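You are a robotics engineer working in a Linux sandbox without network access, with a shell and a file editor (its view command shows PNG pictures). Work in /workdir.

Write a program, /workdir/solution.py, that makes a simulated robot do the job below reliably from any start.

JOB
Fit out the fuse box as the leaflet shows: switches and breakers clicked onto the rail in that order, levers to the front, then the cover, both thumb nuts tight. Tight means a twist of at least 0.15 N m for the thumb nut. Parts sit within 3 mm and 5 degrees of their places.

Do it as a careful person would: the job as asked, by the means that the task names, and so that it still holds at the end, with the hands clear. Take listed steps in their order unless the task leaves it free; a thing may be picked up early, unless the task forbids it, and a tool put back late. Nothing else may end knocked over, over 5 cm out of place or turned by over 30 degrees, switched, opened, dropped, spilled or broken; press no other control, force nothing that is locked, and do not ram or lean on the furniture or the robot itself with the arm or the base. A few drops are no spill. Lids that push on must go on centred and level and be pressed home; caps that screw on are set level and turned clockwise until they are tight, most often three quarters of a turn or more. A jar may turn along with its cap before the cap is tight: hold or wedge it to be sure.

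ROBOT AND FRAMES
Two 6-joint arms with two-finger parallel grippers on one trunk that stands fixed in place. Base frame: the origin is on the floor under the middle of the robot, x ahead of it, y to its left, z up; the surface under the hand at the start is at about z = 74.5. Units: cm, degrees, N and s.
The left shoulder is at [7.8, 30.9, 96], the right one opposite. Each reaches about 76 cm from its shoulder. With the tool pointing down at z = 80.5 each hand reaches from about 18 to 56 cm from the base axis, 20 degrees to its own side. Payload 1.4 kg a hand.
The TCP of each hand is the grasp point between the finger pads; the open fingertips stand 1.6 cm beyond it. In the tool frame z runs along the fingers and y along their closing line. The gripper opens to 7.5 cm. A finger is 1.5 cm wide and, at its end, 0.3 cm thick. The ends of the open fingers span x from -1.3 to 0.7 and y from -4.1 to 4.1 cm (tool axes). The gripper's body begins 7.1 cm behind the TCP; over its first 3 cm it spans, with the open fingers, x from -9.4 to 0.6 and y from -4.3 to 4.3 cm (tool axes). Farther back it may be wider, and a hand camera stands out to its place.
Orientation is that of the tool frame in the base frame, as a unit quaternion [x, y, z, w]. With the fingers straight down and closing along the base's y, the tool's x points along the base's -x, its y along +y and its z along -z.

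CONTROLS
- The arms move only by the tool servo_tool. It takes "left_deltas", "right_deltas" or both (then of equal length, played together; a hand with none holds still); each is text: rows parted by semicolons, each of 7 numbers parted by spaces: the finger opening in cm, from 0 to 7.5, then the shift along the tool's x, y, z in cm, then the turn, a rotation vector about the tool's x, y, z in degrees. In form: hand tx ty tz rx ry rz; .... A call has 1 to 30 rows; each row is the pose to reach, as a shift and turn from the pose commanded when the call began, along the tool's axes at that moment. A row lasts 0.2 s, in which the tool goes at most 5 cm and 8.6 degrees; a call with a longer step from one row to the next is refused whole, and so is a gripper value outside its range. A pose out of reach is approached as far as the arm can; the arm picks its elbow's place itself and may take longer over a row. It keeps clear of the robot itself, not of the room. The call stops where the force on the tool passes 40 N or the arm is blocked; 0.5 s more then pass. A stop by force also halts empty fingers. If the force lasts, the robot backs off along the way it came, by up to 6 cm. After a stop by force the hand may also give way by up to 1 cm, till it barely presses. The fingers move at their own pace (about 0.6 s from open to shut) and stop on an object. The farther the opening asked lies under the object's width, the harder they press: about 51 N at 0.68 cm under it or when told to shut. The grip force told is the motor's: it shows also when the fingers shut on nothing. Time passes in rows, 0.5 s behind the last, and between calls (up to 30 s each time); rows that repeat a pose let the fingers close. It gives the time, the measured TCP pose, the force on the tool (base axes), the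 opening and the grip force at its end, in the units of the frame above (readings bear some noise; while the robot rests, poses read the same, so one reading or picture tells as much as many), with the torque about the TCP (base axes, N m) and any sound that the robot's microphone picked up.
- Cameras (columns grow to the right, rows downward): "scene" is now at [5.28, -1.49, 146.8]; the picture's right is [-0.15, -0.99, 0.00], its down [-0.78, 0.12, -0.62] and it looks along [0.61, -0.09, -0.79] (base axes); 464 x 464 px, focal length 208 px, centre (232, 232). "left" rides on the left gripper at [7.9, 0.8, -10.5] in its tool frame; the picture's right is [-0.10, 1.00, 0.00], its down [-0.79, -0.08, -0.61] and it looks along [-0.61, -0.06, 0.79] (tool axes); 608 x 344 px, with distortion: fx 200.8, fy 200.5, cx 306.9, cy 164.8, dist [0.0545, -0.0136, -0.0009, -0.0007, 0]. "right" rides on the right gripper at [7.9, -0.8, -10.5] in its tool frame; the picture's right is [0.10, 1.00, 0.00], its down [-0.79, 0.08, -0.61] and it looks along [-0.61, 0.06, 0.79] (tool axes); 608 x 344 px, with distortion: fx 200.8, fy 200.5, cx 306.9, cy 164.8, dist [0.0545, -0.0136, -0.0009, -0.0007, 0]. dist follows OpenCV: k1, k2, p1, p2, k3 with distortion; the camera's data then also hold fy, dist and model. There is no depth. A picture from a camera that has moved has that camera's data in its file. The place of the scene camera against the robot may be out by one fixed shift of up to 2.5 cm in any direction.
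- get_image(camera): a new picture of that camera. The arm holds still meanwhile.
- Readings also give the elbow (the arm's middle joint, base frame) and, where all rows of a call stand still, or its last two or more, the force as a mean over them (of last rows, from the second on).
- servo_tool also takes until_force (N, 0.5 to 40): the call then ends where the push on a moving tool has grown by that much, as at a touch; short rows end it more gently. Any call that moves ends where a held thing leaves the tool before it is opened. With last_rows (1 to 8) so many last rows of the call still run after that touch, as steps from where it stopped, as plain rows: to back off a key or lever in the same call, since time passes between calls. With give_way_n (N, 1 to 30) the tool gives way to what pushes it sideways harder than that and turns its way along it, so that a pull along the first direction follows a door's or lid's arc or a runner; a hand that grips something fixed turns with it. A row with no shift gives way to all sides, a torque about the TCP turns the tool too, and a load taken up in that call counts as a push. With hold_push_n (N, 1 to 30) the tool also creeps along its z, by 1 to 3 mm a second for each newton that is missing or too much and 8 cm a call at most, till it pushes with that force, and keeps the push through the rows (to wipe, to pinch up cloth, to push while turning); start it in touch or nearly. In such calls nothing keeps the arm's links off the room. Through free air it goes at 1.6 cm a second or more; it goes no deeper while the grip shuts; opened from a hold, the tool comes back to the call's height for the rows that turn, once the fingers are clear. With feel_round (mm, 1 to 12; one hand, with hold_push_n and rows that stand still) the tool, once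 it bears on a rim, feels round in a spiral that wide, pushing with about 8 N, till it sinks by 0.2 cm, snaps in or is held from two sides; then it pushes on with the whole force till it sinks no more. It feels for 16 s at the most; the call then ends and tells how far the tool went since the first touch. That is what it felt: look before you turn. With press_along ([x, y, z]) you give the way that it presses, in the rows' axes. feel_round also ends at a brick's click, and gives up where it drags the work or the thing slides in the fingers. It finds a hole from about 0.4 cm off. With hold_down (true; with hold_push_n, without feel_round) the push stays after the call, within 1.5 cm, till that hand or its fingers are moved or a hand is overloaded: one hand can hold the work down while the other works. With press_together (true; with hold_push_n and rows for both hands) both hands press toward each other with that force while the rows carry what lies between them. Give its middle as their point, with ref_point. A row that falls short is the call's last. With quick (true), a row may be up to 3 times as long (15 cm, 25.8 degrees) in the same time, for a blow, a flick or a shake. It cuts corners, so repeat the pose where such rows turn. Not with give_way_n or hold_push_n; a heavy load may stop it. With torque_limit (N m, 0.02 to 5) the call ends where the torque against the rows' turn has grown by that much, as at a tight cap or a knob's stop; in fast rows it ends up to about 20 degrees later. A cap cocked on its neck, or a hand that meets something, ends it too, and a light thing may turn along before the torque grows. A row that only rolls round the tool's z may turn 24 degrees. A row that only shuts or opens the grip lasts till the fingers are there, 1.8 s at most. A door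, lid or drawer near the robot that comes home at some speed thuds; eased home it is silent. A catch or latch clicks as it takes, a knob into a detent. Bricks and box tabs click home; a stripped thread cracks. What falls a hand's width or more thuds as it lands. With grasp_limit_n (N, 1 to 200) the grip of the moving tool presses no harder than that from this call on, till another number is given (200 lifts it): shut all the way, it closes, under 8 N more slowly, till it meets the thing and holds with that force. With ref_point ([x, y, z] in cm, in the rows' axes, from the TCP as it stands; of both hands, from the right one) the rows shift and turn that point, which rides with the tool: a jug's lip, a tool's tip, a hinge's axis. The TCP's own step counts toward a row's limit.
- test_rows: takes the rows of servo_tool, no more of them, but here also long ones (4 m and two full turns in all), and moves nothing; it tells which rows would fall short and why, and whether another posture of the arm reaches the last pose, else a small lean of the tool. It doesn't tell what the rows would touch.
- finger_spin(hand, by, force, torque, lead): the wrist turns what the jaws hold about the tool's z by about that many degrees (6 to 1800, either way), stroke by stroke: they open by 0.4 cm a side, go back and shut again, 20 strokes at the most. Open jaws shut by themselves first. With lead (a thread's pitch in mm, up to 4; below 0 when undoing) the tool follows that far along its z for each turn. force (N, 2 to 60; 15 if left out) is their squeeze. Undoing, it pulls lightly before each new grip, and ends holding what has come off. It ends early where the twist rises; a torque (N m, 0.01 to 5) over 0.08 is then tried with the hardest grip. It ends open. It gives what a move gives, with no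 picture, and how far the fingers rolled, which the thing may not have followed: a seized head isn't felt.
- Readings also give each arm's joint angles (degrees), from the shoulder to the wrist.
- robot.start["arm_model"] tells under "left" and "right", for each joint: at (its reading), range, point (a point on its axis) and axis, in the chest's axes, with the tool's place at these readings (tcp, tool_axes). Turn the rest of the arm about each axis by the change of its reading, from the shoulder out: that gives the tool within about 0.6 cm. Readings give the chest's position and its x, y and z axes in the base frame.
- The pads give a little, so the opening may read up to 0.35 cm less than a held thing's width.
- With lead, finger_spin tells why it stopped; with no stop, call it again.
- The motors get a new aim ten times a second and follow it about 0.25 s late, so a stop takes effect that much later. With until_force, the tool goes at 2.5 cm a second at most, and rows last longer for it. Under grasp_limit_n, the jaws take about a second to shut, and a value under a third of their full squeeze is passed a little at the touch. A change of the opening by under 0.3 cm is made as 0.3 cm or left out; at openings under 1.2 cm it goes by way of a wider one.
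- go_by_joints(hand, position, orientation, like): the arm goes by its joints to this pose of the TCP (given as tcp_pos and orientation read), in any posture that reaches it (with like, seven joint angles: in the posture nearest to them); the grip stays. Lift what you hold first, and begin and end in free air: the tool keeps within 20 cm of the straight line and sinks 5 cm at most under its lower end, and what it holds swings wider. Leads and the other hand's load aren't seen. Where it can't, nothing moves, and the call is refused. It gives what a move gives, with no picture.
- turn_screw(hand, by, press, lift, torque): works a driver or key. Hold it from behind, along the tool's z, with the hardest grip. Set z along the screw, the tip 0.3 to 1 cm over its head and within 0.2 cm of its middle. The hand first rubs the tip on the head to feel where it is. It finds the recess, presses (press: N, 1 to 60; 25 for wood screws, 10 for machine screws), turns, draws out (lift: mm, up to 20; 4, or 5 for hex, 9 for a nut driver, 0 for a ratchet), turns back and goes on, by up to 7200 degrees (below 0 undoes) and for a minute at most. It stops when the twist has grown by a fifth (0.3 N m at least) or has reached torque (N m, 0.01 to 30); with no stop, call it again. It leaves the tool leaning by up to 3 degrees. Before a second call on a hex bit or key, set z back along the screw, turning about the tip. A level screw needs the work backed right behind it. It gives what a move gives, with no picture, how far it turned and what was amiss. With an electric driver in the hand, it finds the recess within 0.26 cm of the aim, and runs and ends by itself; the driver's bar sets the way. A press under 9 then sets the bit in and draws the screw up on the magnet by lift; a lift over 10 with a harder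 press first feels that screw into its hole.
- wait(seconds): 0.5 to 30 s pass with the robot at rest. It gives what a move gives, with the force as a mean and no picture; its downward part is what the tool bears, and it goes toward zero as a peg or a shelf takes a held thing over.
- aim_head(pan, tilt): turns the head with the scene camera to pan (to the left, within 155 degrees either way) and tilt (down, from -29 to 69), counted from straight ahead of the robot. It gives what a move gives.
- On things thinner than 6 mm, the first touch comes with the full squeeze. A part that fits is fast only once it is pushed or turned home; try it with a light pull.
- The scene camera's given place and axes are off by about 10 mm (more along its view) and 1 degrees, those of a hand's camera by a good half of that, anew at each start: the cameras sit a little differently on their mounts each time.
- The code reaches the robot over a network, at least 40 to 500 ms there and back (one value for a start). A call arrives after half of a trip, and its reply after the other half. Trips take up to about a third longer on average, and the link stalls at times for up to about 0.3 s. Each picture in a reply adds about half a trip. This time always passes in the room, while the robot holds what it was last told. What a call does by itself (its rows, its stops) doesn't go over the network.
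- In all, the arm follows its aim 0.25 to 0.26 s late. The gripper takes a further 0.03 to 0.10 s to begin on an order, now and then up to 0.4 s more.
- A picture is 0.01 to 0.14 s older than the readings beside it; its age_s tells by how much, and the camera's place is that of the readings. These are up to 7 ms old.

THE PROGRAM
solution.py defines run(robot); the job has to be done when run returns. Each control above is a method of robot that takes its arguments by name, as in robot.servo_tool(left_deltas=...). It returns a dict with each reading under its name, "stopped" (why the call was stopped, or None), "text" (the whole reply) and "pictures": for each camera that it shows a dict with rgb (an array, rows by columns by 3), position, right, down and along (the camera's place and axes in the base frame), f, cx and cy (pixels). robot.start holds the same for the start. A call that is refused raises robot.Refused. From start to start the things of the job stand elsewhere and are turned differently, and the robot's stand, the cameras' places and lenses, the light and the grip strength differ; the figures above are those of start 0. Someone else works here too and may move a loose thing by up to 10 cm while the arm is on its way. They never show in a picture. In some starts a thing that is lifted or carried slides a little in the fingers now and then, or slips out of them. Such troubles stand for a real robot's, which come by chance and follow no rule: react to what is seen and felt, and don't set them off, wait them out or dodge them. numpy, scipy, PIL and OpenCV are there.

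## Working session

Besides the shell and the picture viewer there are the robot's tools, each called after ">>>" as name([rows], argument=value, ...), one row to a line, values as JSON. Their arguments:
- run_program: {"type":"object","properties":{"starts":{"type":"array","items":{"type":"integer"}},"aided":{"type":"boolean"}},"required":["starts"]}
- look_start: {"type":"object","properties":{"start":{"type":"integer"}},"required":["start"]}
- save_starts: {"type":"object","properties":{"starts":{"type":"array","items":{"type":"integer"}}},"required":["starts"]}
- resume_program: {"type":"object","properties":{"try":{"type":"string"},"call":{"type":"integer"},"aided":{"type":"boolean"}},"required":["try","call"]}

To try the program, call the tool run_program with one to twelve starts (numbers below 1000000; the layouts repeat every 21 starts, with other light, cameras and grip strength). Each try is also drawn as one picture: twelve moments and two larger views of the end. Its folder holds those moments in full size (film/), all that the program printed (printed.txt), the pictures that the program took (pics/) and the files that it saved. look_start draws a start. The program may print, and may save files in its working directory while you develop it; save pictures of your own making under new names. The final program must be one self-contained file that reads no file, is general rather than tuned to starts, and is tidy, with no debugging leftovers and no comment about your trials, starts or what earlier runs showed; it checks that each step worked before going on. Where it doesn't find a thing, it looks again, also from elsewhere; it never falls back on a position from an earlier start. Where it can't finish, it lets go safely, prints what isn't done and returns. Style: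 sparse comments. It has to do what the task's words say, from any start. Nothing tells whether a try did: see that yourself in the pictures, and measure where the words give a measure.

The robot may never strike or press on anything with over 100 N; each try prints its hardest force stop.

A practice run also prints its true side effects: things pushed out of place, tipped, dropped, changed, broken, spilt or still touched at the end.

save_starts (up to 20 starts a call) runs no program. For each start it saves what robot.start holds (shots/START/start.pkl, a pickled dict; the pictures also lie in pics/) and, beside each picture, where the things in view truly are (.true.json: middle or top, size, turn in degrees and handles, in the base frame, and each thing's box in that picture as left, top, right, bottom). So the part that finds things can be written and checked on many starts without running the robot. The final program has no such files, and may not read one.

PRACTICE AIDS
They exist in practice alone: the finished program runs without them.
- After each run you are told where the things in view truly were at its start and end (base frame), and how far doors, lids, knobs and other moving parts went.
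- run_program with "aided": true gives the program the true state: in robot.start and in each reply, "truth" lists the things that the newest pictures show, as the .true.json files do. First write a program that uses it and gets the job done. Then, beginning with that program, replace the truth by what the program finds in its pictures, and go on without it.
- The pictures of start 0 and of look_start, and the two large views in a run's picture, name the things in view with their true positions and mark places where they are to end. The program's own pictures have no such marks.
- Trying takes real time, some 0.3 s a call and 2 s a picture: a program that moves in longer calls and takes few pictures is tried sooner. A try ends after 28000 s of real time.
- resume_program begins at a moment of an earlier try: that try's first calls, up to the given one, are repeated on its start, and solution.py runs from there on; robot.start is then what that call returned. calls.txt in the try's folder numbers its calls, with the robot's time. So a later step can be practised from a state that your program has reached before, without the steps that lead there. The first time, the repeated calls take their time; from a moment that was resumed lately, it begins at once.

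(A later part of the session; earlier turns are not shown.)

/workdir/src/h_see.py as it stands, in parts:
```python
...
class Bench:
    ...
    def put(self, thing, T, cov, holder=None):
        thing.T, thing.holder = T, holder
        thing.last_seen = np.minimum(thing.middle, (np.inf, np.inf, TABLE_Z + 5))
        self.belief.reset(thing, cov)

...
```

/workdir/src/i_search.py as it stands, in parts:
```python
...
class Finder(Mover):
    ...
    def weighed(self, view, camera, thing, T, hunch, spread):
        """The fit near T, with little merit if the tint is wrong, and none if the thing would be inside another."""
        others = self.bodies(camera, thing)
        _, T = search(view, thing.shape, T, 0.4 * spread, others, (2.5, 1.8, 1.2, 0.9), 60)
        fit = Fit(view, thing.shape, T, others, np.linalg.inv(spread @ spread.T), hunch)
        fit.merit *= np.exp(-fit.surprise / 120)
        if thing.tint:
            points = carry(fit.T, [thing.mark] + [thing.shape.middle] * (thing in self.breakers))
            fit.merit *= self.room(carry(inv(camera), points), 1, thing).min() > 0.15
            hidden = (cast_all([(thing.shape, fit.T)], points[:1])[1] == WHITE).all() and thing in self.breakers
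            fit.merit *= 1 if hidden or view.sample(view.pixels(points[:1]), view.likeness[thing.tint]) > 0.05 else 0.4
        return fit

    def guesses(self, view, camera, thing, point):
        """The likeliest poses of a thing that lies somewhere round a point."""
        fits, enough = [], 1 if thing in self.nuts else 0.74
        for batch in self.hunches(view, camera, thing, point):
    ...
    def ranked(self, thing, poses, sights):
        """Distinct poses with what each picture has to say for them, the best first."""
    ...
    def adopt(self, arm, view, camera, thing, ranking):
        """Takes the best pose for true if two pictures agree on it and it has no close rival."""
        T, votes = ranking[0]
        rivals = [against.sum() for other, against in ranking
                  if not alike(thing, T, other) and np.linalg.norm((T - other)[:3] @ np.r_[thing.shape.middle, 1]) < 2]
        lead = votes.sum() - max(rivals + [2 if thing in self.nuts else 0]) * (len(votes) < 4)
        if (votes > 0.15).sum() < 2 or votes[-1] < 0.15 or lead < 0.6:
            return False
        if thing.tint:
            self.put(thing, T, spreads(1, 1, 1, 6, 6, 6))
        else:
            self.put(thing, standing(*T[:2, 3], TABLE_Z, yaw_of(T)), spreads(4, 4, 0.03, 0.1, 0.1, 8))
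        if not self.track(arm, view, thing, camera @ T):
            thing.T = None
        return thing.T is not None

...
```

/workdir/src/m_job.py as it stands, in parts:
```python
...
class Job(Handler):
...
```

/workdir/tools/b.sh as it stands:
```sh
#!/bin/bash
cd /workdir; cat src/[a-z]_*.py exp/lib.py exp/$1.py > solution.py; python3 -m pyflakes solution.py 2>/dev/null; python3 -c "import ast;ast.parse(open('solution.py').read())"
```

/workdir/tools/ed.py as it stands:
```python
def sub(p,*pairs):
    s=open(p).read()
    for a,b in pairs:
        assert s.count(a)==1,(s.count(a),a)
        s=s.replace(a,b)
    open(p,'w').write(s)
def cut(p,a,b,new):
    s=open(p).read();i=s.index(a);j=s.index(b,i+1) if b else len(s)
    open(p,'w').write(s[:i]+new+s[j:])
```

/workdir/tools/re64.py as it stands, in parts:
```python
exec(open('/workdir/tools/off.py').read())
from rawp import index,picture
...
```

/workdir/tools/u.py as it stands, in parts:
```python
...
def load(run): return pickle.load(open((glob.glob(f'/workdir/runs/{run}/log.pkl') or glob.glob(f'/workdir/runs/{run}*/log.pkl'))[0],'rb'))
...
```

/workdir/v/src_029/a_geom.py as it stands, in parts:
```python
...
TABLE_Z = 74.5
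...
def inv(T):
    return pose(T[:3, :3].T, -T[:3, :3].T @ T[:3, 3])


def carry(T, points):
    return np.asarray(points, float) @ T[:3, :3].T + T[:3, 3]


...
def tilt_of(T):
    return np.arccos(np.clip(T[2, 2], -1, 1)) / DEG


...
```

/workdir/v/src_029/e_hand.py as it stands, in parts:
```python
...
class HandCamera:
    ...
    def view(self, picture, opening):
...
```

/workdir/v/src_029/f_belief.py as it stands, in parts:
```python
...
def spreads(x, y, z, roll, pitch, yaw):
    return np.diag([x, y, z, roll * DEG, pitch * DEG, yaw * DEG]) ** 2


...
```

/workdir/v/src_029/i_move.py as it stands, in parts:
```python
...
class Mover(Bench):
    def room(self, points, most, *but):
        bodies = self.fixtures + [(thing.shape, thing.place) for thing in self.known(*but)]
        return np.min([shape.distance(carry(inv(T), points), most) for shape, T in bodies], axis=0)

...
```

```bash
cd /workdir; grep -E "RANK|SETBACK|PLAN|fit thumb|NOFIT thumb|REL thumb" runs/031_start64/notes.txt | cut -c1-260 | head -90
```

```text
[10]    RANK thumb nut 34 [ 33.6 -51.   75.8] t107 y119 [0.9]; [ 33.9 -51.   76. ] t162 y128 [0.8]; [ 34.1 -51.2  75.7] t75 y107 [0.7]; cpu 8
[12]    RANK thumb nut 78 [ 33.4 -51.5  76. ] t160 y136 [0.8 0.5]; [ 33.5 -51.4  75.8] t107 y118 [0.9 0.3]; [ 32.8 -51.2  77.2] t61 y41 [-0.1  1.2]; cpu 17
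[14]    RANK thumb nut 44 [ 31.8 -49.6  78. ] t31 y100 [0.8 0.3 0.3]; [ 33.4 -51.5  76. ] t160 y136 [ 0.9  0.5 -0.2]; [ 32.7 -50.1  77.1] t61 y40 [-0.1  1.2  0.1]; cpu 26
[17]    RANK thumb nut 56 [ 33.1 -50.4  75.8] t158 y108 [ 0.9  0.5 -0.2  0.3]; [ 33.6 -50.5  76.1] t17 y-89 [ 0.6  0.5 -0.1  0.2]; [ 33.6 -50.7  77.2] t62 y38 [0.  0.9 0.1 0.1]; cpu 31
[17]    fit thumb nut q0.74/98/x0 q0.74/96/x0 at [ 32.62 -50.86  76.73  47.65 154.89  23.16] chg [-0.09 -0.09  0.45 -2.46 -2.73  1.58] 0.0s
[17] SETBACK the thumb nut can't be gripped where it is
[20]    RANK thumb nut 33 [ 33.6 -51.1  75.8] t86 y130 [0.9]; [ 33.9 -50.8  75.9] t110 y-81 [0.8]; [ 33.9 -51.3  75.8] t173 y-71 [0.7]; cpu 38
[22]    RANK thumb nut 41 [ 33.7 -51.5  75.7] t164 y-99 [0.8 0.6]; [ 33.6 -51.2  75.8] t84 y127 [1.  0.3]; [ 33.5 -51.   75.8] t110 y-81 [0.8 0. ]; cpu 42
[24]    RANK thumb nut 45 [ 33.8 -51.1  75.7] t156 y-130 [0.4 0.8 0.1]; [ 33.8 -51.1  75.7] t80 y124 [0.7 0.3 0.3]; [ 32.3 -49.9  77.6] t70 y122 [0.5 0.4 0.3]; cpu 50
[27]    RANK thumb nut 43 [ 33.7 -50.4  77.7] t69 y122 [0.5 0.3 0.7 0.4]; [ 33.8 -51.1  75.7] t80 y124 [ 0.7  0.3  0.3 -0.1]; [ 33.6 -51.   75.6] t113 y-92 [ 0.8 -0.  -0.1  0.3]; cpu 60
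[27]    fit thumb nut q0.66/103/x0 q0.66/105/x0 at [ 34.38 -51.42  77.3  -67.2   39.8  105.4 ] chg [ 0.11 -0.02 -0.17  1.51  2.58  1.39] 0.0s
[27] PLAN thumb nut r w2.4 at [ 33. -49.  79.] z[ 0.4 -0.7 -0.6] m2.5 c0.9 > r w2.4 at [39. 10. 85.] z[-0.1  0.2 -1. ] m2.4 c0.4 4 2.0s
[30]    fit thumb nut q0.12/48/x0 q0.70/60/x11 at [ 34.29 -51.3   75.6  -70.27  38.24 106.8 ] chg [ 1.52  0.03  0.87 -3.03 -1.15 -0.89] 0.2s
[30] REL thumb nut [ -4.11 -61.41  -6.23 -70.49  38.18 106.99] TRUE [  0.  -11.8   8.9] yaw 23.0 tilt 0 box [38.8 -1.9] 0 TRUE [ -4.9 -49.1   1.1] yaw -72.0 tilt 75 box [38.8 -1.9] 0
[30] SETBACK the thumb nut has moved
[36]    RANK thumb nut 62 [ 33.1 -50.2  77.6] t31 y145 [1.1]; [ 33.9 -51.   75.6] t92 y-91 [0.6]; [ 33.3 -50.9  76.3] t3 y-83 [0.6]; cpu 70
[38]    RANK thumb nut 44 [ 32.5 -50.6  77.2] t31 y145 [1.1 0. ]; [ 33.3 -51.3  76.5] t155 y-85 [0.5 0.6]; [ 33.2 -51.1  76.5] t117 y-21 [0.1 1. ]; cpu 76
[40]    RANK thumb nut 57 [ 32.3 -50.1  77.6] t73 y-150 [0.4 0.1 1. ]; [ 32.2 -49.9  77.3] t32 y144 [1.1 0.1 0. ]; [ 33.  -50.2  76.9] t58 y124 [0.2 0.4 0.4]; cpu 84
[43]    RANK thumb nut 38 [ 33.6 -50.3  77.7] t72 y-148 [0.5 0.1 1.  0.4]; [ 33.7 -51.2  75.6] t88 y130 [0.3 0.5 0.1 0.6]; [ 33.3 -50.3  75.7] t5 y-92 [ 0.8  0.2 -0.2  0.5]; cpu 93
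[43]    fit thumb nut q0.63/109/x0 q0.63/111/x0 at [  34.42  -51.44   77.28   28.32  -87.64 -122.12] chg [ 0.    0.05  0.01 -0.26  0.97 -1.96] 0.0s
[43] PLAN thumb nut r w2.4 at [ 33. -49.  78.] z[ 0.3 -0.7 -0.6] m4.3 c1.0 > r w2.4 at [ 28. -30.  77.] z[-0.3  0.  -0.9] m7.6 c0.3 > r w2.4 at [ 28. -30.  77.] z[-0.2  0.  -1. ] m8.5 c0.1 > r w2.4 at [39. 10. 85.] z[-0.1  0.2 -1. ] m2.4 c0.4 48 2.9s
[46]    NOFIT thumb nut q0.56/71/x21 q0.58/63/x7 at [  34.39  -51.45   77.28   28.31  -87.67 -122.12] chg [0. 0. 0. 0. 0. 0.] 0.2s
[46] SETBACK the thumb nut is not where it should be
[46] REL thumb nut [  -3.86  -61.57   -4.55   28.56  -87.56 -121.76] TRUE [  0.  -11.8   8.9] yaw 23.0 tilt 0 box [38.8 -1.9] 0 TRUE [ -4.9 -49.1   1.1] yaw -72.0 tilt 75 box [38.8 -1.9] 0
[52]    RANK thumb nut 28 [ 33.6 -51.   76.2] t167 y91 [1.]; [ 33.7 -50.8  75.9] t90 y-98 [0.9]; [ 33.6 -50.7  76.3] t111 y-84 [0.6]; cpu 101
[54]    RANK thumb nut 47 [ 33.5 -51.4  76. ] t162 y51 [1.  0.8]; [ 33.5 -51.1  75.6] t90 y122 [0.6 0.3]; [ 33.8 -51.4  75.3] t69 y138 [0.2 0.5]; cpu 105
[56]    RANK thumb nut 52 [ 32.5 -50.3  77.4] t67 y123 [0.9 0.3 0.8]; [ 33.5 -51.4  76. ] t162 y51 [ 0.9  1.1 -0.4]; [ 33.5 -51.1  75.6] t90 y122 [ 0.6  0.4 -0.1]; cpu 114
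[59]    RANK thumb nut 47 [ 33.6 -50.4  77.6] t66 y125 [0.9 0.3 0.8 0.2]; [ 33.5 -50.   75.8] t163 y79 [ 0.9  1.1 -0.4  0.1]; [ 34.2 -51.2  75.4] t75 y105 [ 0.4 -0.1  0.3  0.5]; cpu 123
[59]    fit thumb nut q0.71/104/x1 q0.73/104/x2 at [ 34.31 -51.    78.05 -67.73  32.17 110.47] chg [ 0.48  0.05 -1.1   1.62  3.77 -0.17] 0.0s
[59] SETBACK the thumb nut lies awkwardly
[63]    NOFIT thumb nut q0.47/107/x1 q0.53/100/x8 at [ 34.26 -50.92  78.04 -67.73  32.16 110.48] chg [0. 0. 0. 0. 0. 0.] 0.3s
[73]    RANK thumb nut 34 [ 33.6 -50.9  75.9] t84 y122 [0.9]; [ 33.6 -50.8  76.3] t174 y149 [0.9]; [ 33.5 -50.6  76.2] t115 y-80 [0.6]; cpu 129
[75]    RANK thumb nut 77 [ 33.8 -51.3  75.3] t64 y136 [0.3 0.9]; [ 32.4 -51.1  76.3] t9 y0 [0.4 0.7]; [ 33.6 -51.1  75.7] t85 y123 [0.8 0.1]; cpu 136
[77]    RANK thumb nut 61 [ 32.  -49.8  77.9] t70 y31 [1.1 0.1 0.5]; [ 33.7 -51.1  75.8] t68 y134 [0.3 0.9 0. ]; [ 32.4 -51.1  76.3] t9 y0 [ 0.4  0.9 -0.2]; cpu 145
[80]    RANK thumb nut 43 [ 33.5 -50.   78. ] t71 y31 [1.  0.2 0.5 0.7]; [ 33.6 -51.   75.8] t70 y131 [0.3 0.9 0.3 0.2]; [ 33.1 -50.3  76.5] t45 y-150 [0.1 1.1 0.3 0.3]; cpu 154
[80]    fit thumb nut q0.75/105/x0 q0.77/106/x0 at [ 34.24 -51.07  77.89 -68.53 -20.25  27.24] chg [ 0.11  0.05 -0.33 -0.17  0.2  -0.58] 0.0s
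[80] PLAN thumb nut r w2.4 at [ 33. -49.  79.] z[ 0.4 -0.8 -0.4] m3.3 c3.0 > r w2.4 at [39. 10. 85.] z[-0.1  0.2 -1. ] m2.4 c0.4 42 2.8s
[83]    NOFIT thumb nut q0.22/55/x9 q0.15/48/x0 at [ 34.24 -51.07  77.9  -68.53 -20.25  27.24] chg [0. 0. 0. 0. 0. 0.] 0.2s
[83] SETBACK the thumb nut is not where it should be
[83] REL thumb nut [ -3.88 -61.12  -3.94 -68.56 -20.57  27.68] TRUE [  0.  -11.8   8.9] yaw 23.0 tilt 0 box [38.8 -1.9] 0 TRUE [ -4.9 -49.1   1.1] yaw -72.0 tilt 75 box [38.8 -1.9] 0
[89]    RANK thumb nut 55 [ 32.8 -49.9  77.9] t25 y-129 [1.]; [ 33.8 -50.9  75.6] t93 y-92 [0.8]; [ 33.7 -50.7  76.1] t113 y-88 [0.7]; cpu 165
[91]    RANK thumb nut 66 [ 32.8 -51.   77.1] t13 y-152 [0.7 0.8]; [ 32.8 -51.1  77.6] t50 y133 [0.4 0.8]; [ 33.7 -51.5  75.6] t162 y72 [0.5 0.7]; cpu 172
[93]    RANK thumb nut 53 [ 33.9 -51.2  75.5] t156 y45 [0.5 0.7 0.2]; [ 32.8 -51.   77.1] t13 y-152 [ 0.7  0.7 -0.1]; [ 33.4 -50.8  76.3] t71 y117 [0.4 0.3 0.7]; cpu 180
[97]    RANK thumb nut 50 [ 33.8 -50.8  76.4] t72 y117 [0.3 0.3 0.7 0.1]; [ 33.3 -50.7  75.6] t2 y-84 [ 0.3  0.5 -0.1  0.6]; [ 32.8 -51.   77.1] t13 y-152 [ 0.7  0.7 -0.1 -0.2]; cpu 190
[101]    RANK thumb nut 33 [ 33.2 -51.1  75.6] t2 y-84 [ 0.5 -0.1  0.6  0.6]; [ 33.4 -51.7  76.5] t69 y116 [0.3 0.8 0.  0. ]; [ 33.3 -51.2  75.7] t105 y-83 [-0.1  0.1  0.1  0.6]; cpu 197
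[101]    fit thumb nut q0.71/91/x0 q0.70/91/x0 at [ 33.08 -51.2   74.38  -3.76   2.79 -84.32] chg [ 0.11  0.04 -0.19 -1.09  1.74  0.05] 0.0s
[101] PLAN thumb nut r w2.4 at [ 33. -51.  77.] z[ 0.1 -0.6 -0.8] m8.0 c1.2 > r w2.4 at [28. 24. 77.] z[ 0.3  0.6 -0.8] m4.4 c0.8 > l w2.4 at [28. 24. 77.] z[ 0. -0. -1.] m8.5 c0.0 > l w2.4 at [39. 10. 85.] z[-0.  0. -1.] m4.8 c0.0 268 6.1s
[105]    NOFIT thumb nut q0.24/102/x11 q0.42/97/x9 at [ 33.23 -51.26  74.5   -0.02   0.04 -84.57] chg [0. 0. 0. 0. 0. 0.] 0.3s
[105] SETBACK the thumb nut is not where it should be
[105] REL thumb nut [ -4.98 -61.3   -7.34  -0.07  -0.05 -84.16] TRUE [  0.  -11.8   8.9] yaw 23.0 tilt 0 box [38.8 -1.9] 0 TRUE [ -4.9 -49.1   1.1] yaw -72.0 tilt 75 box [38.8 -1.9] 0
[111]    RANK thumb nut 52 [ 33.2 -50.4  77.4] t66 y-151 [1.]; [ 33.1 -50.   77.6] t31 y-58 [0.7]; [ 33.5 -50.6  76.3] t118 y-78 [0.7]; cpu 213
[113]    RANK thumb nut 85 [ 33.3 -51.3  76.2] t163 y-13 [0.5 0.8]; [ 32.7 -50.9  77.6] t66 y-149 [0.9 0.3]; [ 33.8 -51.7  75.5] t83 y123 [0.6 0.5]; cpu 221
[115]    RANK thumb nut 57 [ 32.3 -50.   77.6] t70 y-150 [1.  0.4 1.1]; [ 33.3 -51.4  75.7] t172 y-31 [0.3 0.5 0.4]; [ 33.3 -50.4  76.4] t132 y77 [0.3 0.1 0.6]; cpu 230
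[118]    RANK thumb nut 19 [ 33.7 -50.2  77.7] t70 y-149 [0.9 0.4 1.3 0.4]; [ 33.3 -51.4  75.7] t172 y-31 [ 0.3  0.4  0.5 -0.3]; [ 33.3 -50.4  76.4] t132 y77 [ 0.3  0.2  0.6 -0.2]; cpu 236
[118]    fit thumb nut q0.65/105/x0 q0.66/105/x0 at [  34.4   -51.3    77.34   25.08  -85.98 -125.88] chg [ 0.06  0.03 -0.14  0.25  1.27 -0.56] 0.0s
[118] SETBACK the thumb nut lies awkwardly
[122]    NOFIT thumb nut q0.33/108/x13 q0.59/109/x10 at [  34.35  -51.26   77.34   25.07  -86.03 -125.87] chg [0. 0. 0. 0. 0. 0.] 0.3s
[132]    RANK thumb nut 42 [ 33.1 -49.8  76.8] t58 y73 [1.]; [ 32.8 -49.6  77.2] t38 y79 [0.9]; [ 33.  -50.9  75.7] t91 y103 [0.5]; cpu 245
[135]    RANK thumb nut 55 [ 32.8 -49.6  77.2] t38 y79 [ 1.2 -0.2]; [ 33.1 -49.8  76.8] t58 y73 [ 1.  -0.1]; [ 32.3 -50.7  75.9] t161 y-80 [-0.   0.7]; cpu 250
[137]    RANK thumb nut 30 [ 32.9 -50.8  75.9] t136 y68 [0.1 0.2 1.2]; [ 33.7 -50.4  75.2] t68 y-178 [0.6 0.2 0.6]; [ 33.  -50.9  75.7] t88 y106 [ 0.5 -0.4  1.1]; cpu 255
[140]    RANK thumb nut 27 [ 33.4 -50.5  74.9] t66 y-177 [0.7 0.3 0.9 0.6]; [ 32.4 -51.1  75.7] t90 y110 [ 0.5 -0.4  1.2  0.3]; [ 32.7 -50.   76.6] t59 y73 [ 1.   0.2  0.2 -0. ]; cpu 262
[140]    fit thumb nut q0.68/109/x1 q0.72/111/x1 at [  34.68  -50.67   73.43   91.14    5.   -151.39] chg [-0.2  -0.08  0.94  4.11  1.37 -1.57] 0.0s
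[140] SETBACK the thumb nut can't be gripped where it is
[144]    RANK thumb nut 32 [ 32.6 -50.7  76.3] t165 y121 [0.8]; [ 32.8 -51.   75.8] t82 y126 [0.7]; [ 32.6 -50.1  75.8] t116 y-92 [0.5]; cpu 271
[147]    RANK thumb nut 56 [ 32.5 -51.1  75.5] t84 y-88 [0.5 0.9]; [ 32.5 -51.3  75.7] t80 y124 [0.7 0.5]; [ 32.8 -51.2  75. ] t60 y141 [-0.   1.1]; cpu 276
[149]    RANK thumb nut 21 [ 33.5 -51.   75. ] t60 y140 [-0.1  1.2  1.2]; [ 32.7 -50.9  76. ] t79 y122 [0.7 0.5 0.7]; [ 33.1 -51.   75.6] t100 y107 [0.3 0.6 0.7]; cpu 282
[153]    RANK thumb nut 14 [ 33.5 -51.   75. ] t60 y140 [-0.2  1.1  1.3 -0.1]; [ 32.5 -51.   75.6] t88 y-92 [0.6 0.7 0.2 0.3]; [ 33.1 -51.   75.6] t100 y107 [ 0.4  0.5  0.8 -0.1]; cpu 292
[157]    RANK thumb nut 53 [ 32.7 -51.1  75. ] t60 y140 [ 1.1  1.3 -0.1  0.2]; [ 32.8 -51.   75.4] t99 y101 [ 0.5  0.8 -0.1  0.1]; [ 32.4 -51.   75.6] t88 y-90 [0.7 0.  0.3 0.1]; cpu 301
[157]    fit thumb nut q0.63/105/x1 q0.62/107/x2 at [ 33.66 -51.74  73.64 -65.17  24.69 127.79] chg [-0.13  0.13  0.63 -5.33 -0.21 -1.3 ] 0.0s
[157] SETBACK the thumb nut can't be gripped where it is
[162]    RANK thumb nut 50 [ 33.  -49.9  76.8] t47 y-23 [1.1]; [ 32.8 -51.1  75.4] t89 y123 [1.1]; [ 32.6 -50.8  76.1] t164 y-105 [0.5]; cpu 314
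[165]    RANK thumb nut 78 [ 33.1 -51.1  75.1] t89 y101 [0.6 0.5]; [ 32.3 -50.8  76.9] t46 y-24 [1.1 0. ]; [ 32.8 -51.1  75.4] t89 y123 [ 1.  -0.1]; cpu 323
[167]    RANK thumb nut 36 [ 33.3 -51.2  75.3] t90 y106 [0.6 0.5 1. ]; [ 31.9 -50.   76.7] t45 y-24 [0.9 0.4 0.2]; [ 31.8 -50.4  76.7] t50 y-153 [0.1 0.9 0.4]; cpu 329
[171]    RANK thumb nut 38 [ 33.1 -51.   75.3] t89 y107 [0.6 0.6 1.1 0.2]; [ 33.4 -50.1  76.5] t42 y-23 [1.  0.3 0.5 0.5]; [ 32.4 -50.9  75.8] t91 y-92 [0.5 0.4 0.5 0.5]; cpu 336
[171]    fit thumb nut q0.60/118/x0 q0.60/117/x0 at [ 33.52 -52.36  75.48 -81.36  59.05  83.08] chg [ 0.06  0.04 -0.16 -0.01  0.09 -0.82] 0.0s
[171] PLAN thumb nut r w2.9 at [ 34. -51.  77.] z[-0.5 -0.1 -0.9] m4.5 c3.8 > r w2.9 at [ 29. -30.  77.] z[-0.4  0.3 -0.9] m7.1 c3.3 > r w2.4 at [ 28. -30.  76.] z[ 0.3  0.5 -0.8] m3.1 c3.4 > r w2.4 at [28. 24. 76.] z[ 0.1  0.6 -0.8] m3.3 c3.2 > l w2.4 at [28.
[175]    fit thumb nut q0.48/101/x2 q0.62/104/x2 at [ 33.34 -52.34  75.62 -81.76  58.46  83.43] chg [ 0.17  0.    0.14 -0.07 -0.17 -0.55] 0.3s
[175] REL thumb nut [ -4.84 -62.28  -6.24 -82.15  58.24  83.69] TRUE [  0.  -11.8   8.9] yaw 23.0 tilt 0 box [38.8 -1.9] 0 TRUE [ -5.9 -49.    1.2] yaw -75.0 tilt 90 box [38.8 -1.9] 0
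[178]    fit thumb nut q0.61/101/x8 q0.61/102/x1 at [ 33.08 -52.44  75.61 -80.99  58.2   83.75] chg [ 0.31 -0.    0.17 -0.73  0.08 -0.15] 0.3s
[178] REL thumb nut [ -5.13 -62.37  -6.25 -81.37  58.    84.01] TRUE [  0.  -11.8   8.9] yaw 23.0 tilt 0 box [38.8 -1.9] 0 TRUE [ -5.9 -49.    1.2] yaw -75.0 tilt 90 box [38.8 -1.9] 0
[184]    NOFIT thumb nut q0.46/52/x1 q0.63/63/x5 q0.62/65/x3 at [ 32.9  -52.21  77.52 -81.07  57.79  83.86] chg [0. 0. 0. 0. 0. 0.] 0.3s
[184] PLAN thumb nut r w2.9 at [ 28. -27.  77.] z[-0.5 -0.2 -0.9] m6.7 c1.8 > r w2.4 at [ 27. -26.  76.] z[ 0.2 -0.4 -0.9] m4.3 c2.4 > r w2.4 at [27. 23. 76.] z[ 0.2  0.4 -0.9] m2.0 c2.2 > l w2.4 at [27. 23. 76.] z[ 0.2  0.4 -0.9] m5.2 c2.4 > l w2.4 at [39. 11
[188]    fit thumb nut q0.88/54/x2 at [ 29.15 -28.16  79.01 -86.23  49.46  92.94] chg [-0.14 -0.06 -0.25  0.   -0.36  0.34] 0.2s
[195]    fit thumb nut q0.83/103/x6 at [ 28.52 -28.29  75.79 -86.41  49.93  92.02] chg [0.72 0.25 0.12 0.17 0.15 0.92] 0.2s
[195] PLAN thumb nut r w2.4 at [ 27. -26.  76.] z[ 0.2 -0.4 -0.9] m4.0 c2.3 > r w2.4 at [27. 23. 76.] z[ 0.2  0.4 -0.9] m2.0 c2.2 > l w2.4 at [27. 23. 76.] z[ 0.2  0.4 -0.9] m5.2 c2.4 > l w2.4 at [39. 11. 85.] z[-0.2 -0.8 -0.5] m5.4 c1.7 149 4.3s
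[199]    fit thumb nut q0.96/97/x1 at [ 28.55 -28.21  75.67 -87.36  50.7   91.11] chg [ 0.06  0.09 -0.07  0.09 -0.97  0.18] 0.2s
[199] REL thumb nut [-10.01 -38.23  -6.22 -87.76  50.45  91.39] TRUE [  0.  -11.8   8.9] yaw 23.0 tilt 0 box [38.8 -1.9] 0 TRUE [-11.5 -25.2   1.2] yaw -61.0 tilt 90 box [38.8 -1.9] 0
[202]    fit thumb nut q0.96/93/x1 at [ 28.58 -28.18  75.68 -88.48  51.22  90.52] chg [-0.    0.08  0.02 -0.08 -1.13 -0.14] 0.2s
[202] REL thumb nut [ -9.97 -38.21  -6.21 -88.9   50.95  90.82] TRUE [  0.  -11.8   8.9] yaw 23.0 tilt 0 box [38.8 -1.9] 0 TRUE [-11.5 -25.2   1.2] yaw -61.0 tilt 90 box [38.8 -1.9] 0
[207]    fit thumb nut q0.93/34/x0 at [ 28.34 -28.4   78.   -89.08  51.46  90.  ] chg [-0.08  0.    0.11 -0.01 -0.7  -0.01] 0.2s
```

```bash
cd /workdir; python3 - <<'E'
import sys,pickle;sys.path.insert(0,'tools')
from ed import sub
sub('src/i_search.py',
('''        """The fit near T, with little merit if the tint is wrong, and none if the thing would be inside another."""''',
'''        """The fit near T, with less merit if the tint is wrong or it floats, and none if it is inside another thing."""'''),
('''else 0.4
        return fit
''','''else 0.4
        if thing in self.nuts:
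            skin = carry(inv(camera) @ fit.T, thing.shape.skin)
            fit.merit /= 1 + (min(self.room(skin, 3, thing).min().clip(0), skin[:, 2].min() - TABLE_Z) / 2) ** 2
        return fit
'''))
E
cat > tools/renut.py <<'E'
# renut.py src run... : replays the logged searches for a thing
import sys,re;sys.path.insert(0,'/workdir/tools')
from u import *
exec(''.join(open(f).read() for f in sorted(glob.glob(f'/workdir/{sys.argv[1]}/[a-z]_*.py'))))
class R0:
    Refused=KeyError
    def __init__(s,start): s.start=start
NAME=sys.argv[2]
for run in sys.argv[3:]:
    d=load(run);ns=sorted({int(m) for m in re.findall(r'\[(\d+)\] +RANK '+NAME,open(f'/workdir/runs/{run}/notes.txt').read())})
    groups=[]
    for n in ns:
        if groups and n-groups[-1][-1]<5 and len(groups[-1])<4: groups[-1].append(n)
        else: groups.append([n])
    for g in groups[:7 if '031' in run else 2]:
        sights,rank=[],[]
        for n in g:
            e=d['log'][n-1]
            if 'world' not in e: continue
            b=Job(R0(d['start'])) if n==g[0] or not sights else b;todo=list(b.things)
            for name,T in e['world']:
                t=next(t for t in todo if t.name==name);todo.remove(t)
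                if name!=NAME: b.put(t,T,spreads(.3,.3,.03,.1,.1,1))
            t=next(t for t in b.things if t.name==NAME);side,p=next(iter(e['r']['pictures'].items()));arm=getattr(b,side);arm.camera.tool=e['mount']
            tr=[x for x in e['r']['truth'] if x['name'].split()[0]==NAME.split()[0]]
            if not tr: continue
            v=arm.camera.view(p,e['width']);cam=e['mount']@inv(e['tool']);sights.append((v,cam))
            rank=b.ranked(t,[T for T,_ in rank[:4]]+b.guesses(v,cam,t,np.array(tr[-1]['centre'],float)),sights)
        if not sights: continue
        def err(T): 
            x=min(tr,key=lambda x:np.linalg.norm(carry(T,t.shape.middle)-x['centre']));return f"e{np.linalg.norm(carry(T,t.shape.middle)-x['centre']):.1f} t{tilt_of(T):.0f}/{x['tilt']}"
        print(run,g[0],*[f'{err(T)} {v.round(1)};' for T,v in rank[:3] if tr],flush=True)
E
(python3 tools/renut.py src 'thumb nut' 031_start64 017_start22 017_start23 017_start24 017_start25 017_start32 > /tmp/new.txt 2>&1 &  python3 tools/renut.py v/src_029 'thumb nut' 017_start22 017_start23 017_start24 017_start25 017_start32 > /tmp/old.txt 2>&1; wait); cat /tmp/new.txt; echo; cat /tmp/old.txt
```

```text
Traceback (most recent call last):
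  File "/workdir/tools/renut.py", line 20, in <module>
    b=Job(R0(d['start'])) if n==g[0] or not sights else b;todo=list(b.things)
      ~~~^^^^^^^^^^^^^^^^
  File "<string>", line 1577, in __init__
  File "<string>", line 927, in __init__
  File "<string>", line 814, in __init__
KeyError: 'left'

017_start22 16 e0.2 t95/90 [1.8 2.1 1.8]; e0.7 t12/90 [0.9 1.3 1.8]; e0.2 t76/75 [ 1.8 -0.1  1.3];
017_start22 349 e0.2 t92/90 [ 2.1  2.2  2.1 -0. ]; e0.3 t73/75 [1.5 0.2 1.1 2.2]; e0.5 t32/90 [ 1.9  2.1  0.1 -0. ];
017_start23 16 e0.2 t0/0 [2. 1.]; e0.2 t88/90 [1.5 1.3]; e0.6 t25/90 [1.  0.6];
017_start23 348 e0.1 t86/90 [2.7 2.7]; e0.1 t1/0 [2.4 2.6]; e0.3 t130/90 [2.2 1.4];
017_start24 16 e0.1 t92/90 [2.3 1.9 2.1]; e0.2 t1/0 [0.5 1.8 0.6]; e0.5 t14/90 [0.8 0.6 1.2];
017_start24 376 e0.2 t1/0 [2.4 2.5]; e0.3 t96/90 [2.3 2. ]; e0.8 t14/90 [1.3 1.2];
017_start25 16 e0.2 t90/90 [1.4 2.1 1.1]; e0.3 t1/0 [1.1 0.9 0.6]; e0.9 t78/90 [1.1 0.3 1. ];
017_start25 286 e0.4 t0/0 [2.5 2.5]; e0.0 t90/90 [1.2 1.4]; e0.4 t74/90 [1.  1.1];
017_start32 16 e0.4 t86/90 [2.6 2.  2.4 2.5]; e0.3 t149/90 [1.8 0.4 1.8 0.5]; e0.3 t1/0 [0.6 0.5 0.6 2.4];
017_start32 359 e0.4 t1/0 [2.5 2.5]; e0.4 t88/90 [2.6 1.9]; e1.0 t158/90 [2.4 0.1];
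```

```bash
cd /workdir; sed -i "s/b=Job(R0(d\['start'\]))/b=Job(R0(pickle.load(open('shots\/64\/start.pkl','rb'))))/" tools/renut.py
(python3 tools/renut.py src 'thumb nut' 031_start64  > /tmp/new1.txt 2>&1 &  python3 tools/renut.py src 'thumb nut' 017_start22 017_start23 017_start24 017_start25 017_start32 > /tmp/new.txt 2>&1; wait); cat /tmp/new1.txt /tmp/new.txt
```

```text
031_start64 10 e0.3 t76/75 [ 0.8  0.4 -0.1  0.4]; e1.0 t159/75 [ 0.8  0.5 -0.2  0.3]; e0.8 t18/75 [ 0.6  0.5 -0.1  0.2];
031_start64 20 e0.2 t80/75 [ 0.7  0.3  0.3 -0.1]; e0.3 t112/75 [ 0.8 -0.  -0.1  0.3]; e0.2 t156/75 [ 0.1  0.6  0.5 -0.5];
031_start64 36 e0.7 t114/75 [0.5 0.4 0.1 0.3]; e0.6 t72/75 [0.3 0.4 0.2 0.4]; e1.0 t5/75 [ 0.8  0.2 -0.2  0.3];
031_start64 52 e1.0 t164/75 [ 0.9  0.9 -0.4  0.1]; e0.7 t115/75 [ 0.6 -0.1  0.1  0.4]; e0.2 t84/75 [0.7 0.2 0.  0.2];
031_start64 73 e0.3 t70/75 [0.3 0.9 0.3 0.2]; e1.6 t9/75 [ 0.4  0.8 -0.2 -0.2]; e0.8 t166/75 [0.7 0.1 0.1 0. ];
031_start64 89 e1.1 t3/75 [0.5 0.4 0.3 0.4]; e0.5 t114/75 [ 0.7 -0.1  0.2  0.3]; e0.2 t157/75 [ 0.3  0.4  0.3 -0.3];
031_start64 101 e0.9 t163/75 [0.8]; e1.0 t9/75 [0.7]; e0.6 t105/75 [0.6];
017_start22 16 e0.2 t93/90 [1.8 2.1 1.8]; e0.2 t112/90 [1.3 1.5 1.8]; e0.7 t13/90 [0.9 1.3 2. ];
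017_start22 349 e0.2 t91/90 [ 2.2  2.2  2.1 -0. ]; e0.3 t73/75 [1.4 0.3 1.2 2.3]; e0.5 t32/90 [ 2.1  2.1  0.1 -0. ];
017_start23 16 e0.2 t1/0 [2. 1.]; e0.2 t88/90 [1.6 1.3]; e0.6 t24/90 [1.  0.5];
017_start23 348 e0.1 t86/90 [2.7 2.7]; e0.1 t1/0 [2.4 2.5]; e0.4 t127/90 [2.2 1.2];
017_start24 16 e0.1 t92/90 [2.3 1.9 2.1]; e0.2 t1/0 [0.4 1.9 0.6]; e0.8 t10/90 [0.5 1.2 0.3];
017_start24 376 e0.2 t1/0 [2.4 2.5]; e0.3 t96/90 [2.3 1.9]; e0.7 t127/0 [1.6 0.7];
017_start25 16 e0.2 t91/90 [1.6 2.1 1.1]; e0.3 t1/0 [1.5 0.9 0.6]; e0.3 t13/90 [-0.1  1.4 -0. ];
017_start25 286 e0.4 t0/0 [2.4 2.5]; e0.0 t89/90 [1.2 1.6]; e0.7 t117/0 [1.4 0.6];
017_start32 16 e0.4 t86/90 [2.6 2.  2.4 2.5]; e0.3 t149/90 [1.8 0.2 1.8 0.6]; e0.3 t1/0 [0.8 0.5 0.7 2.4];
017_start32 359 e0.4 t1/0 [2.5 2.6]; e0.4 t88/90 [2.6 2. ]; e0.2 t112/90 [1.  1.7];
```

```bash
cd /workdir; tools/b.sh e13
```

```text
(no output)
```

>>> resume_program(try="029_start64", call=481, aided=true)

```text
start 64: the program ran to its end; ended at 1850 s after 184 calls; force stops 0; side effects: none; picture: runs/032_start64/film.png
truly, at the start (base frame, cm): fuse box cover middle [49.3, -36.0, 77.5], turned -92.0 degrees; red main switch middle [51.6, 36.5, 79.3], turned -91.0 degrees; orange safety switch middle [52.0, 51.5, 79.3], turned -91.0 degrees; purple breaker middle [40.1, 41.3, 79.3], turned -91.0 degrees; yellow breaker middle [40.4, 52.8, 79.3], turned -91.0 degrees; blue breaker middle [51.8, 44.0, 79.3], turned -91.0 degrees; black breaker middle [40.0, 35.8, 79.3], turned -91.0 degrees; green breaker middle [40.3, 47.1, 79.3], turned -91.0 degrees; thumb nut middle [37.6, -30.5, 76.6], turned -171.0 degrees; thumb nut middle [35.0, -42.9, 75.6], turned 179.0 degrees; fuse box middle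 [49.0, -2.5, 78.8], turned -90.0 degrees; breaker board middle [46.0, 44.1, 75.3], turned -91.0 degrees; cover board middle [47.3, -35.9, 75.5], turned -92.0 degrees
truly, at the end (base frame, cm): fuse box cover middle [38.9, -1.9, 82.6], turned -90.0 degrees; red main switch middle [38.8, 4.4, 80.2], turned -90.0 degrees; orange safety switch middle [38.8, 0.8, 80.2], turned -90.0 degrees; purple breaker middle [38.8, -1.9, 80.2], turned -90.0 degrees; yellow breaker middle [38.8, -3.7, 80.2], turned -90.0 degrees; blue breaker middle [38.8, -5.5, 80.2], turned -90.0 degrees; black breaker middle [38.8, -7.3, 80.2], turned -90.0 degrees; green breaker middle [38.8, -9.1, 80.2], turned -90.0 degrees; thumb nut middle [38.8, -13.7, 83.4], turned -66.0 degrees; thumb nut middle [38.9, 9.9, 83.4], turned 171.0 degrees; breaker board middle [46.0, 44.1, 75.3], turned -91.0 degrees; cover board middle [47.3, -35.9, 75.5], turned -92.0 degrees; polishing rag middle [38.2, -82.9, 96.1], its own corners [[24.5, -96.2, 96.1], [50.5, -96.6, 96.1], [51.3, -70.4, 96.1], [25.2, -69.9, 96.1]], 100% lying open
thumb nut, try 1: the thumb nut is not where it should be
thumb nut, try 2: the thumb nut can't be gripped where it is
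thumb nut, try 3: the thumb nut can't be gripped where it is
thumb nut, try 4: the thumb nut is not where it should be
thumb nut, try 5: the thumb nut can't be gripped where it is
True
```

>>> resume_program(try="029_start64", call=431, aided=true)

```text
start 64: the program ran to its end; ended at 1461 s after 134 calls; force stops 0; side effects: none; picture: runs/033_start64/film.png
truly, at the start (base frame, cm): fuse box cover middle [49.3, -36.0, 77.5], turned -92.0 degrees; red main switch middle [51.6, 36.5, 79.3], turned -91.0 degrees; orange safety switch middle [52.0, 51.5, 79.3], turned -91.0 degrees; purple breaker middle [40.1, 41.3, 79.3], turned -91.0 degrees; yellow breaker middle [40.4, 52.8, 79.3], turned -91.0 degrees; blue breaker middle [51.8, 44.0, 79.3], turned -91.0 degrees; black breaker middle [40.0, 35.8, 79.3], turned -91.0 degrees; green breaker middle [40.3, 47.1, 79.3], turned -91.0 degrees; thumb nut middle [37.6, -30.5, 76.6], turned -171.0 degrees; thumb nut middle [35.0, -42.9, 75.6], turned 179.0 degrees; fuse box middle [49.0, -2.5, 78.8], turned -90.0 degrees; breaker board middle [46.0, 44.1, 75.3], turned -91.0 degrees; cover board middle [47.3, -35.9, 75.5], turned -92.0 degrees
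truly, at the end (base frame, cm): fuse box cover middle [38.9, -1.9, 82.6], turned -90.0 degrees; red main switch middle [38.9, 4.4, 80.2], turned -90.0 degrees; orange safety switch middle [38.8, 0.8, 80.2], turned -90.0 degrees; purple breaker middle [38.8, -1.9, 80.2], turned -90.0 degrees; yellow breaker middle [38.8, -3.7, 80.2], turned -90.0 degrees; blue breaker middle [38.8, -5.5, 80.2], turned -90.0 degrees; black breaker middle [38.8, -7.3, 80.2], turned -90.0 degrees; green breaker middle [38.8, -9.1, 80.2], turned -90.0 degrees; thumb nut middle [38.8, -13.7, 83.4], turned -67.0 degrees; thumb nut middle [38.9, 9.9, 83.4], turned 38.0 degrees; breaker board middle [46.0, 44.1, 75.3], turned -91.0 degrees; cover board middle [47.3, -35.9, 75.5], turned -92.0 degrees; polishing rag middle [38.2, -82.9, 96.1], its own corners [[24.5, -96.2, 96.1], [50.5, -96.6, 96.1], [51.3, -70.4, 96.1], [25.2, -69.9, 96.1]], 100% lying open
truly, parts that move: vice handle turns from 0 (shut) to 4900 (open) degrees: 0 at the start, 0 to 0 on the way, 0 at the end; vice jaw slides from -2 (shut) to 55 (open) mm: -2 at the start, -2 to -2 on the way, -2 at the end
True
```

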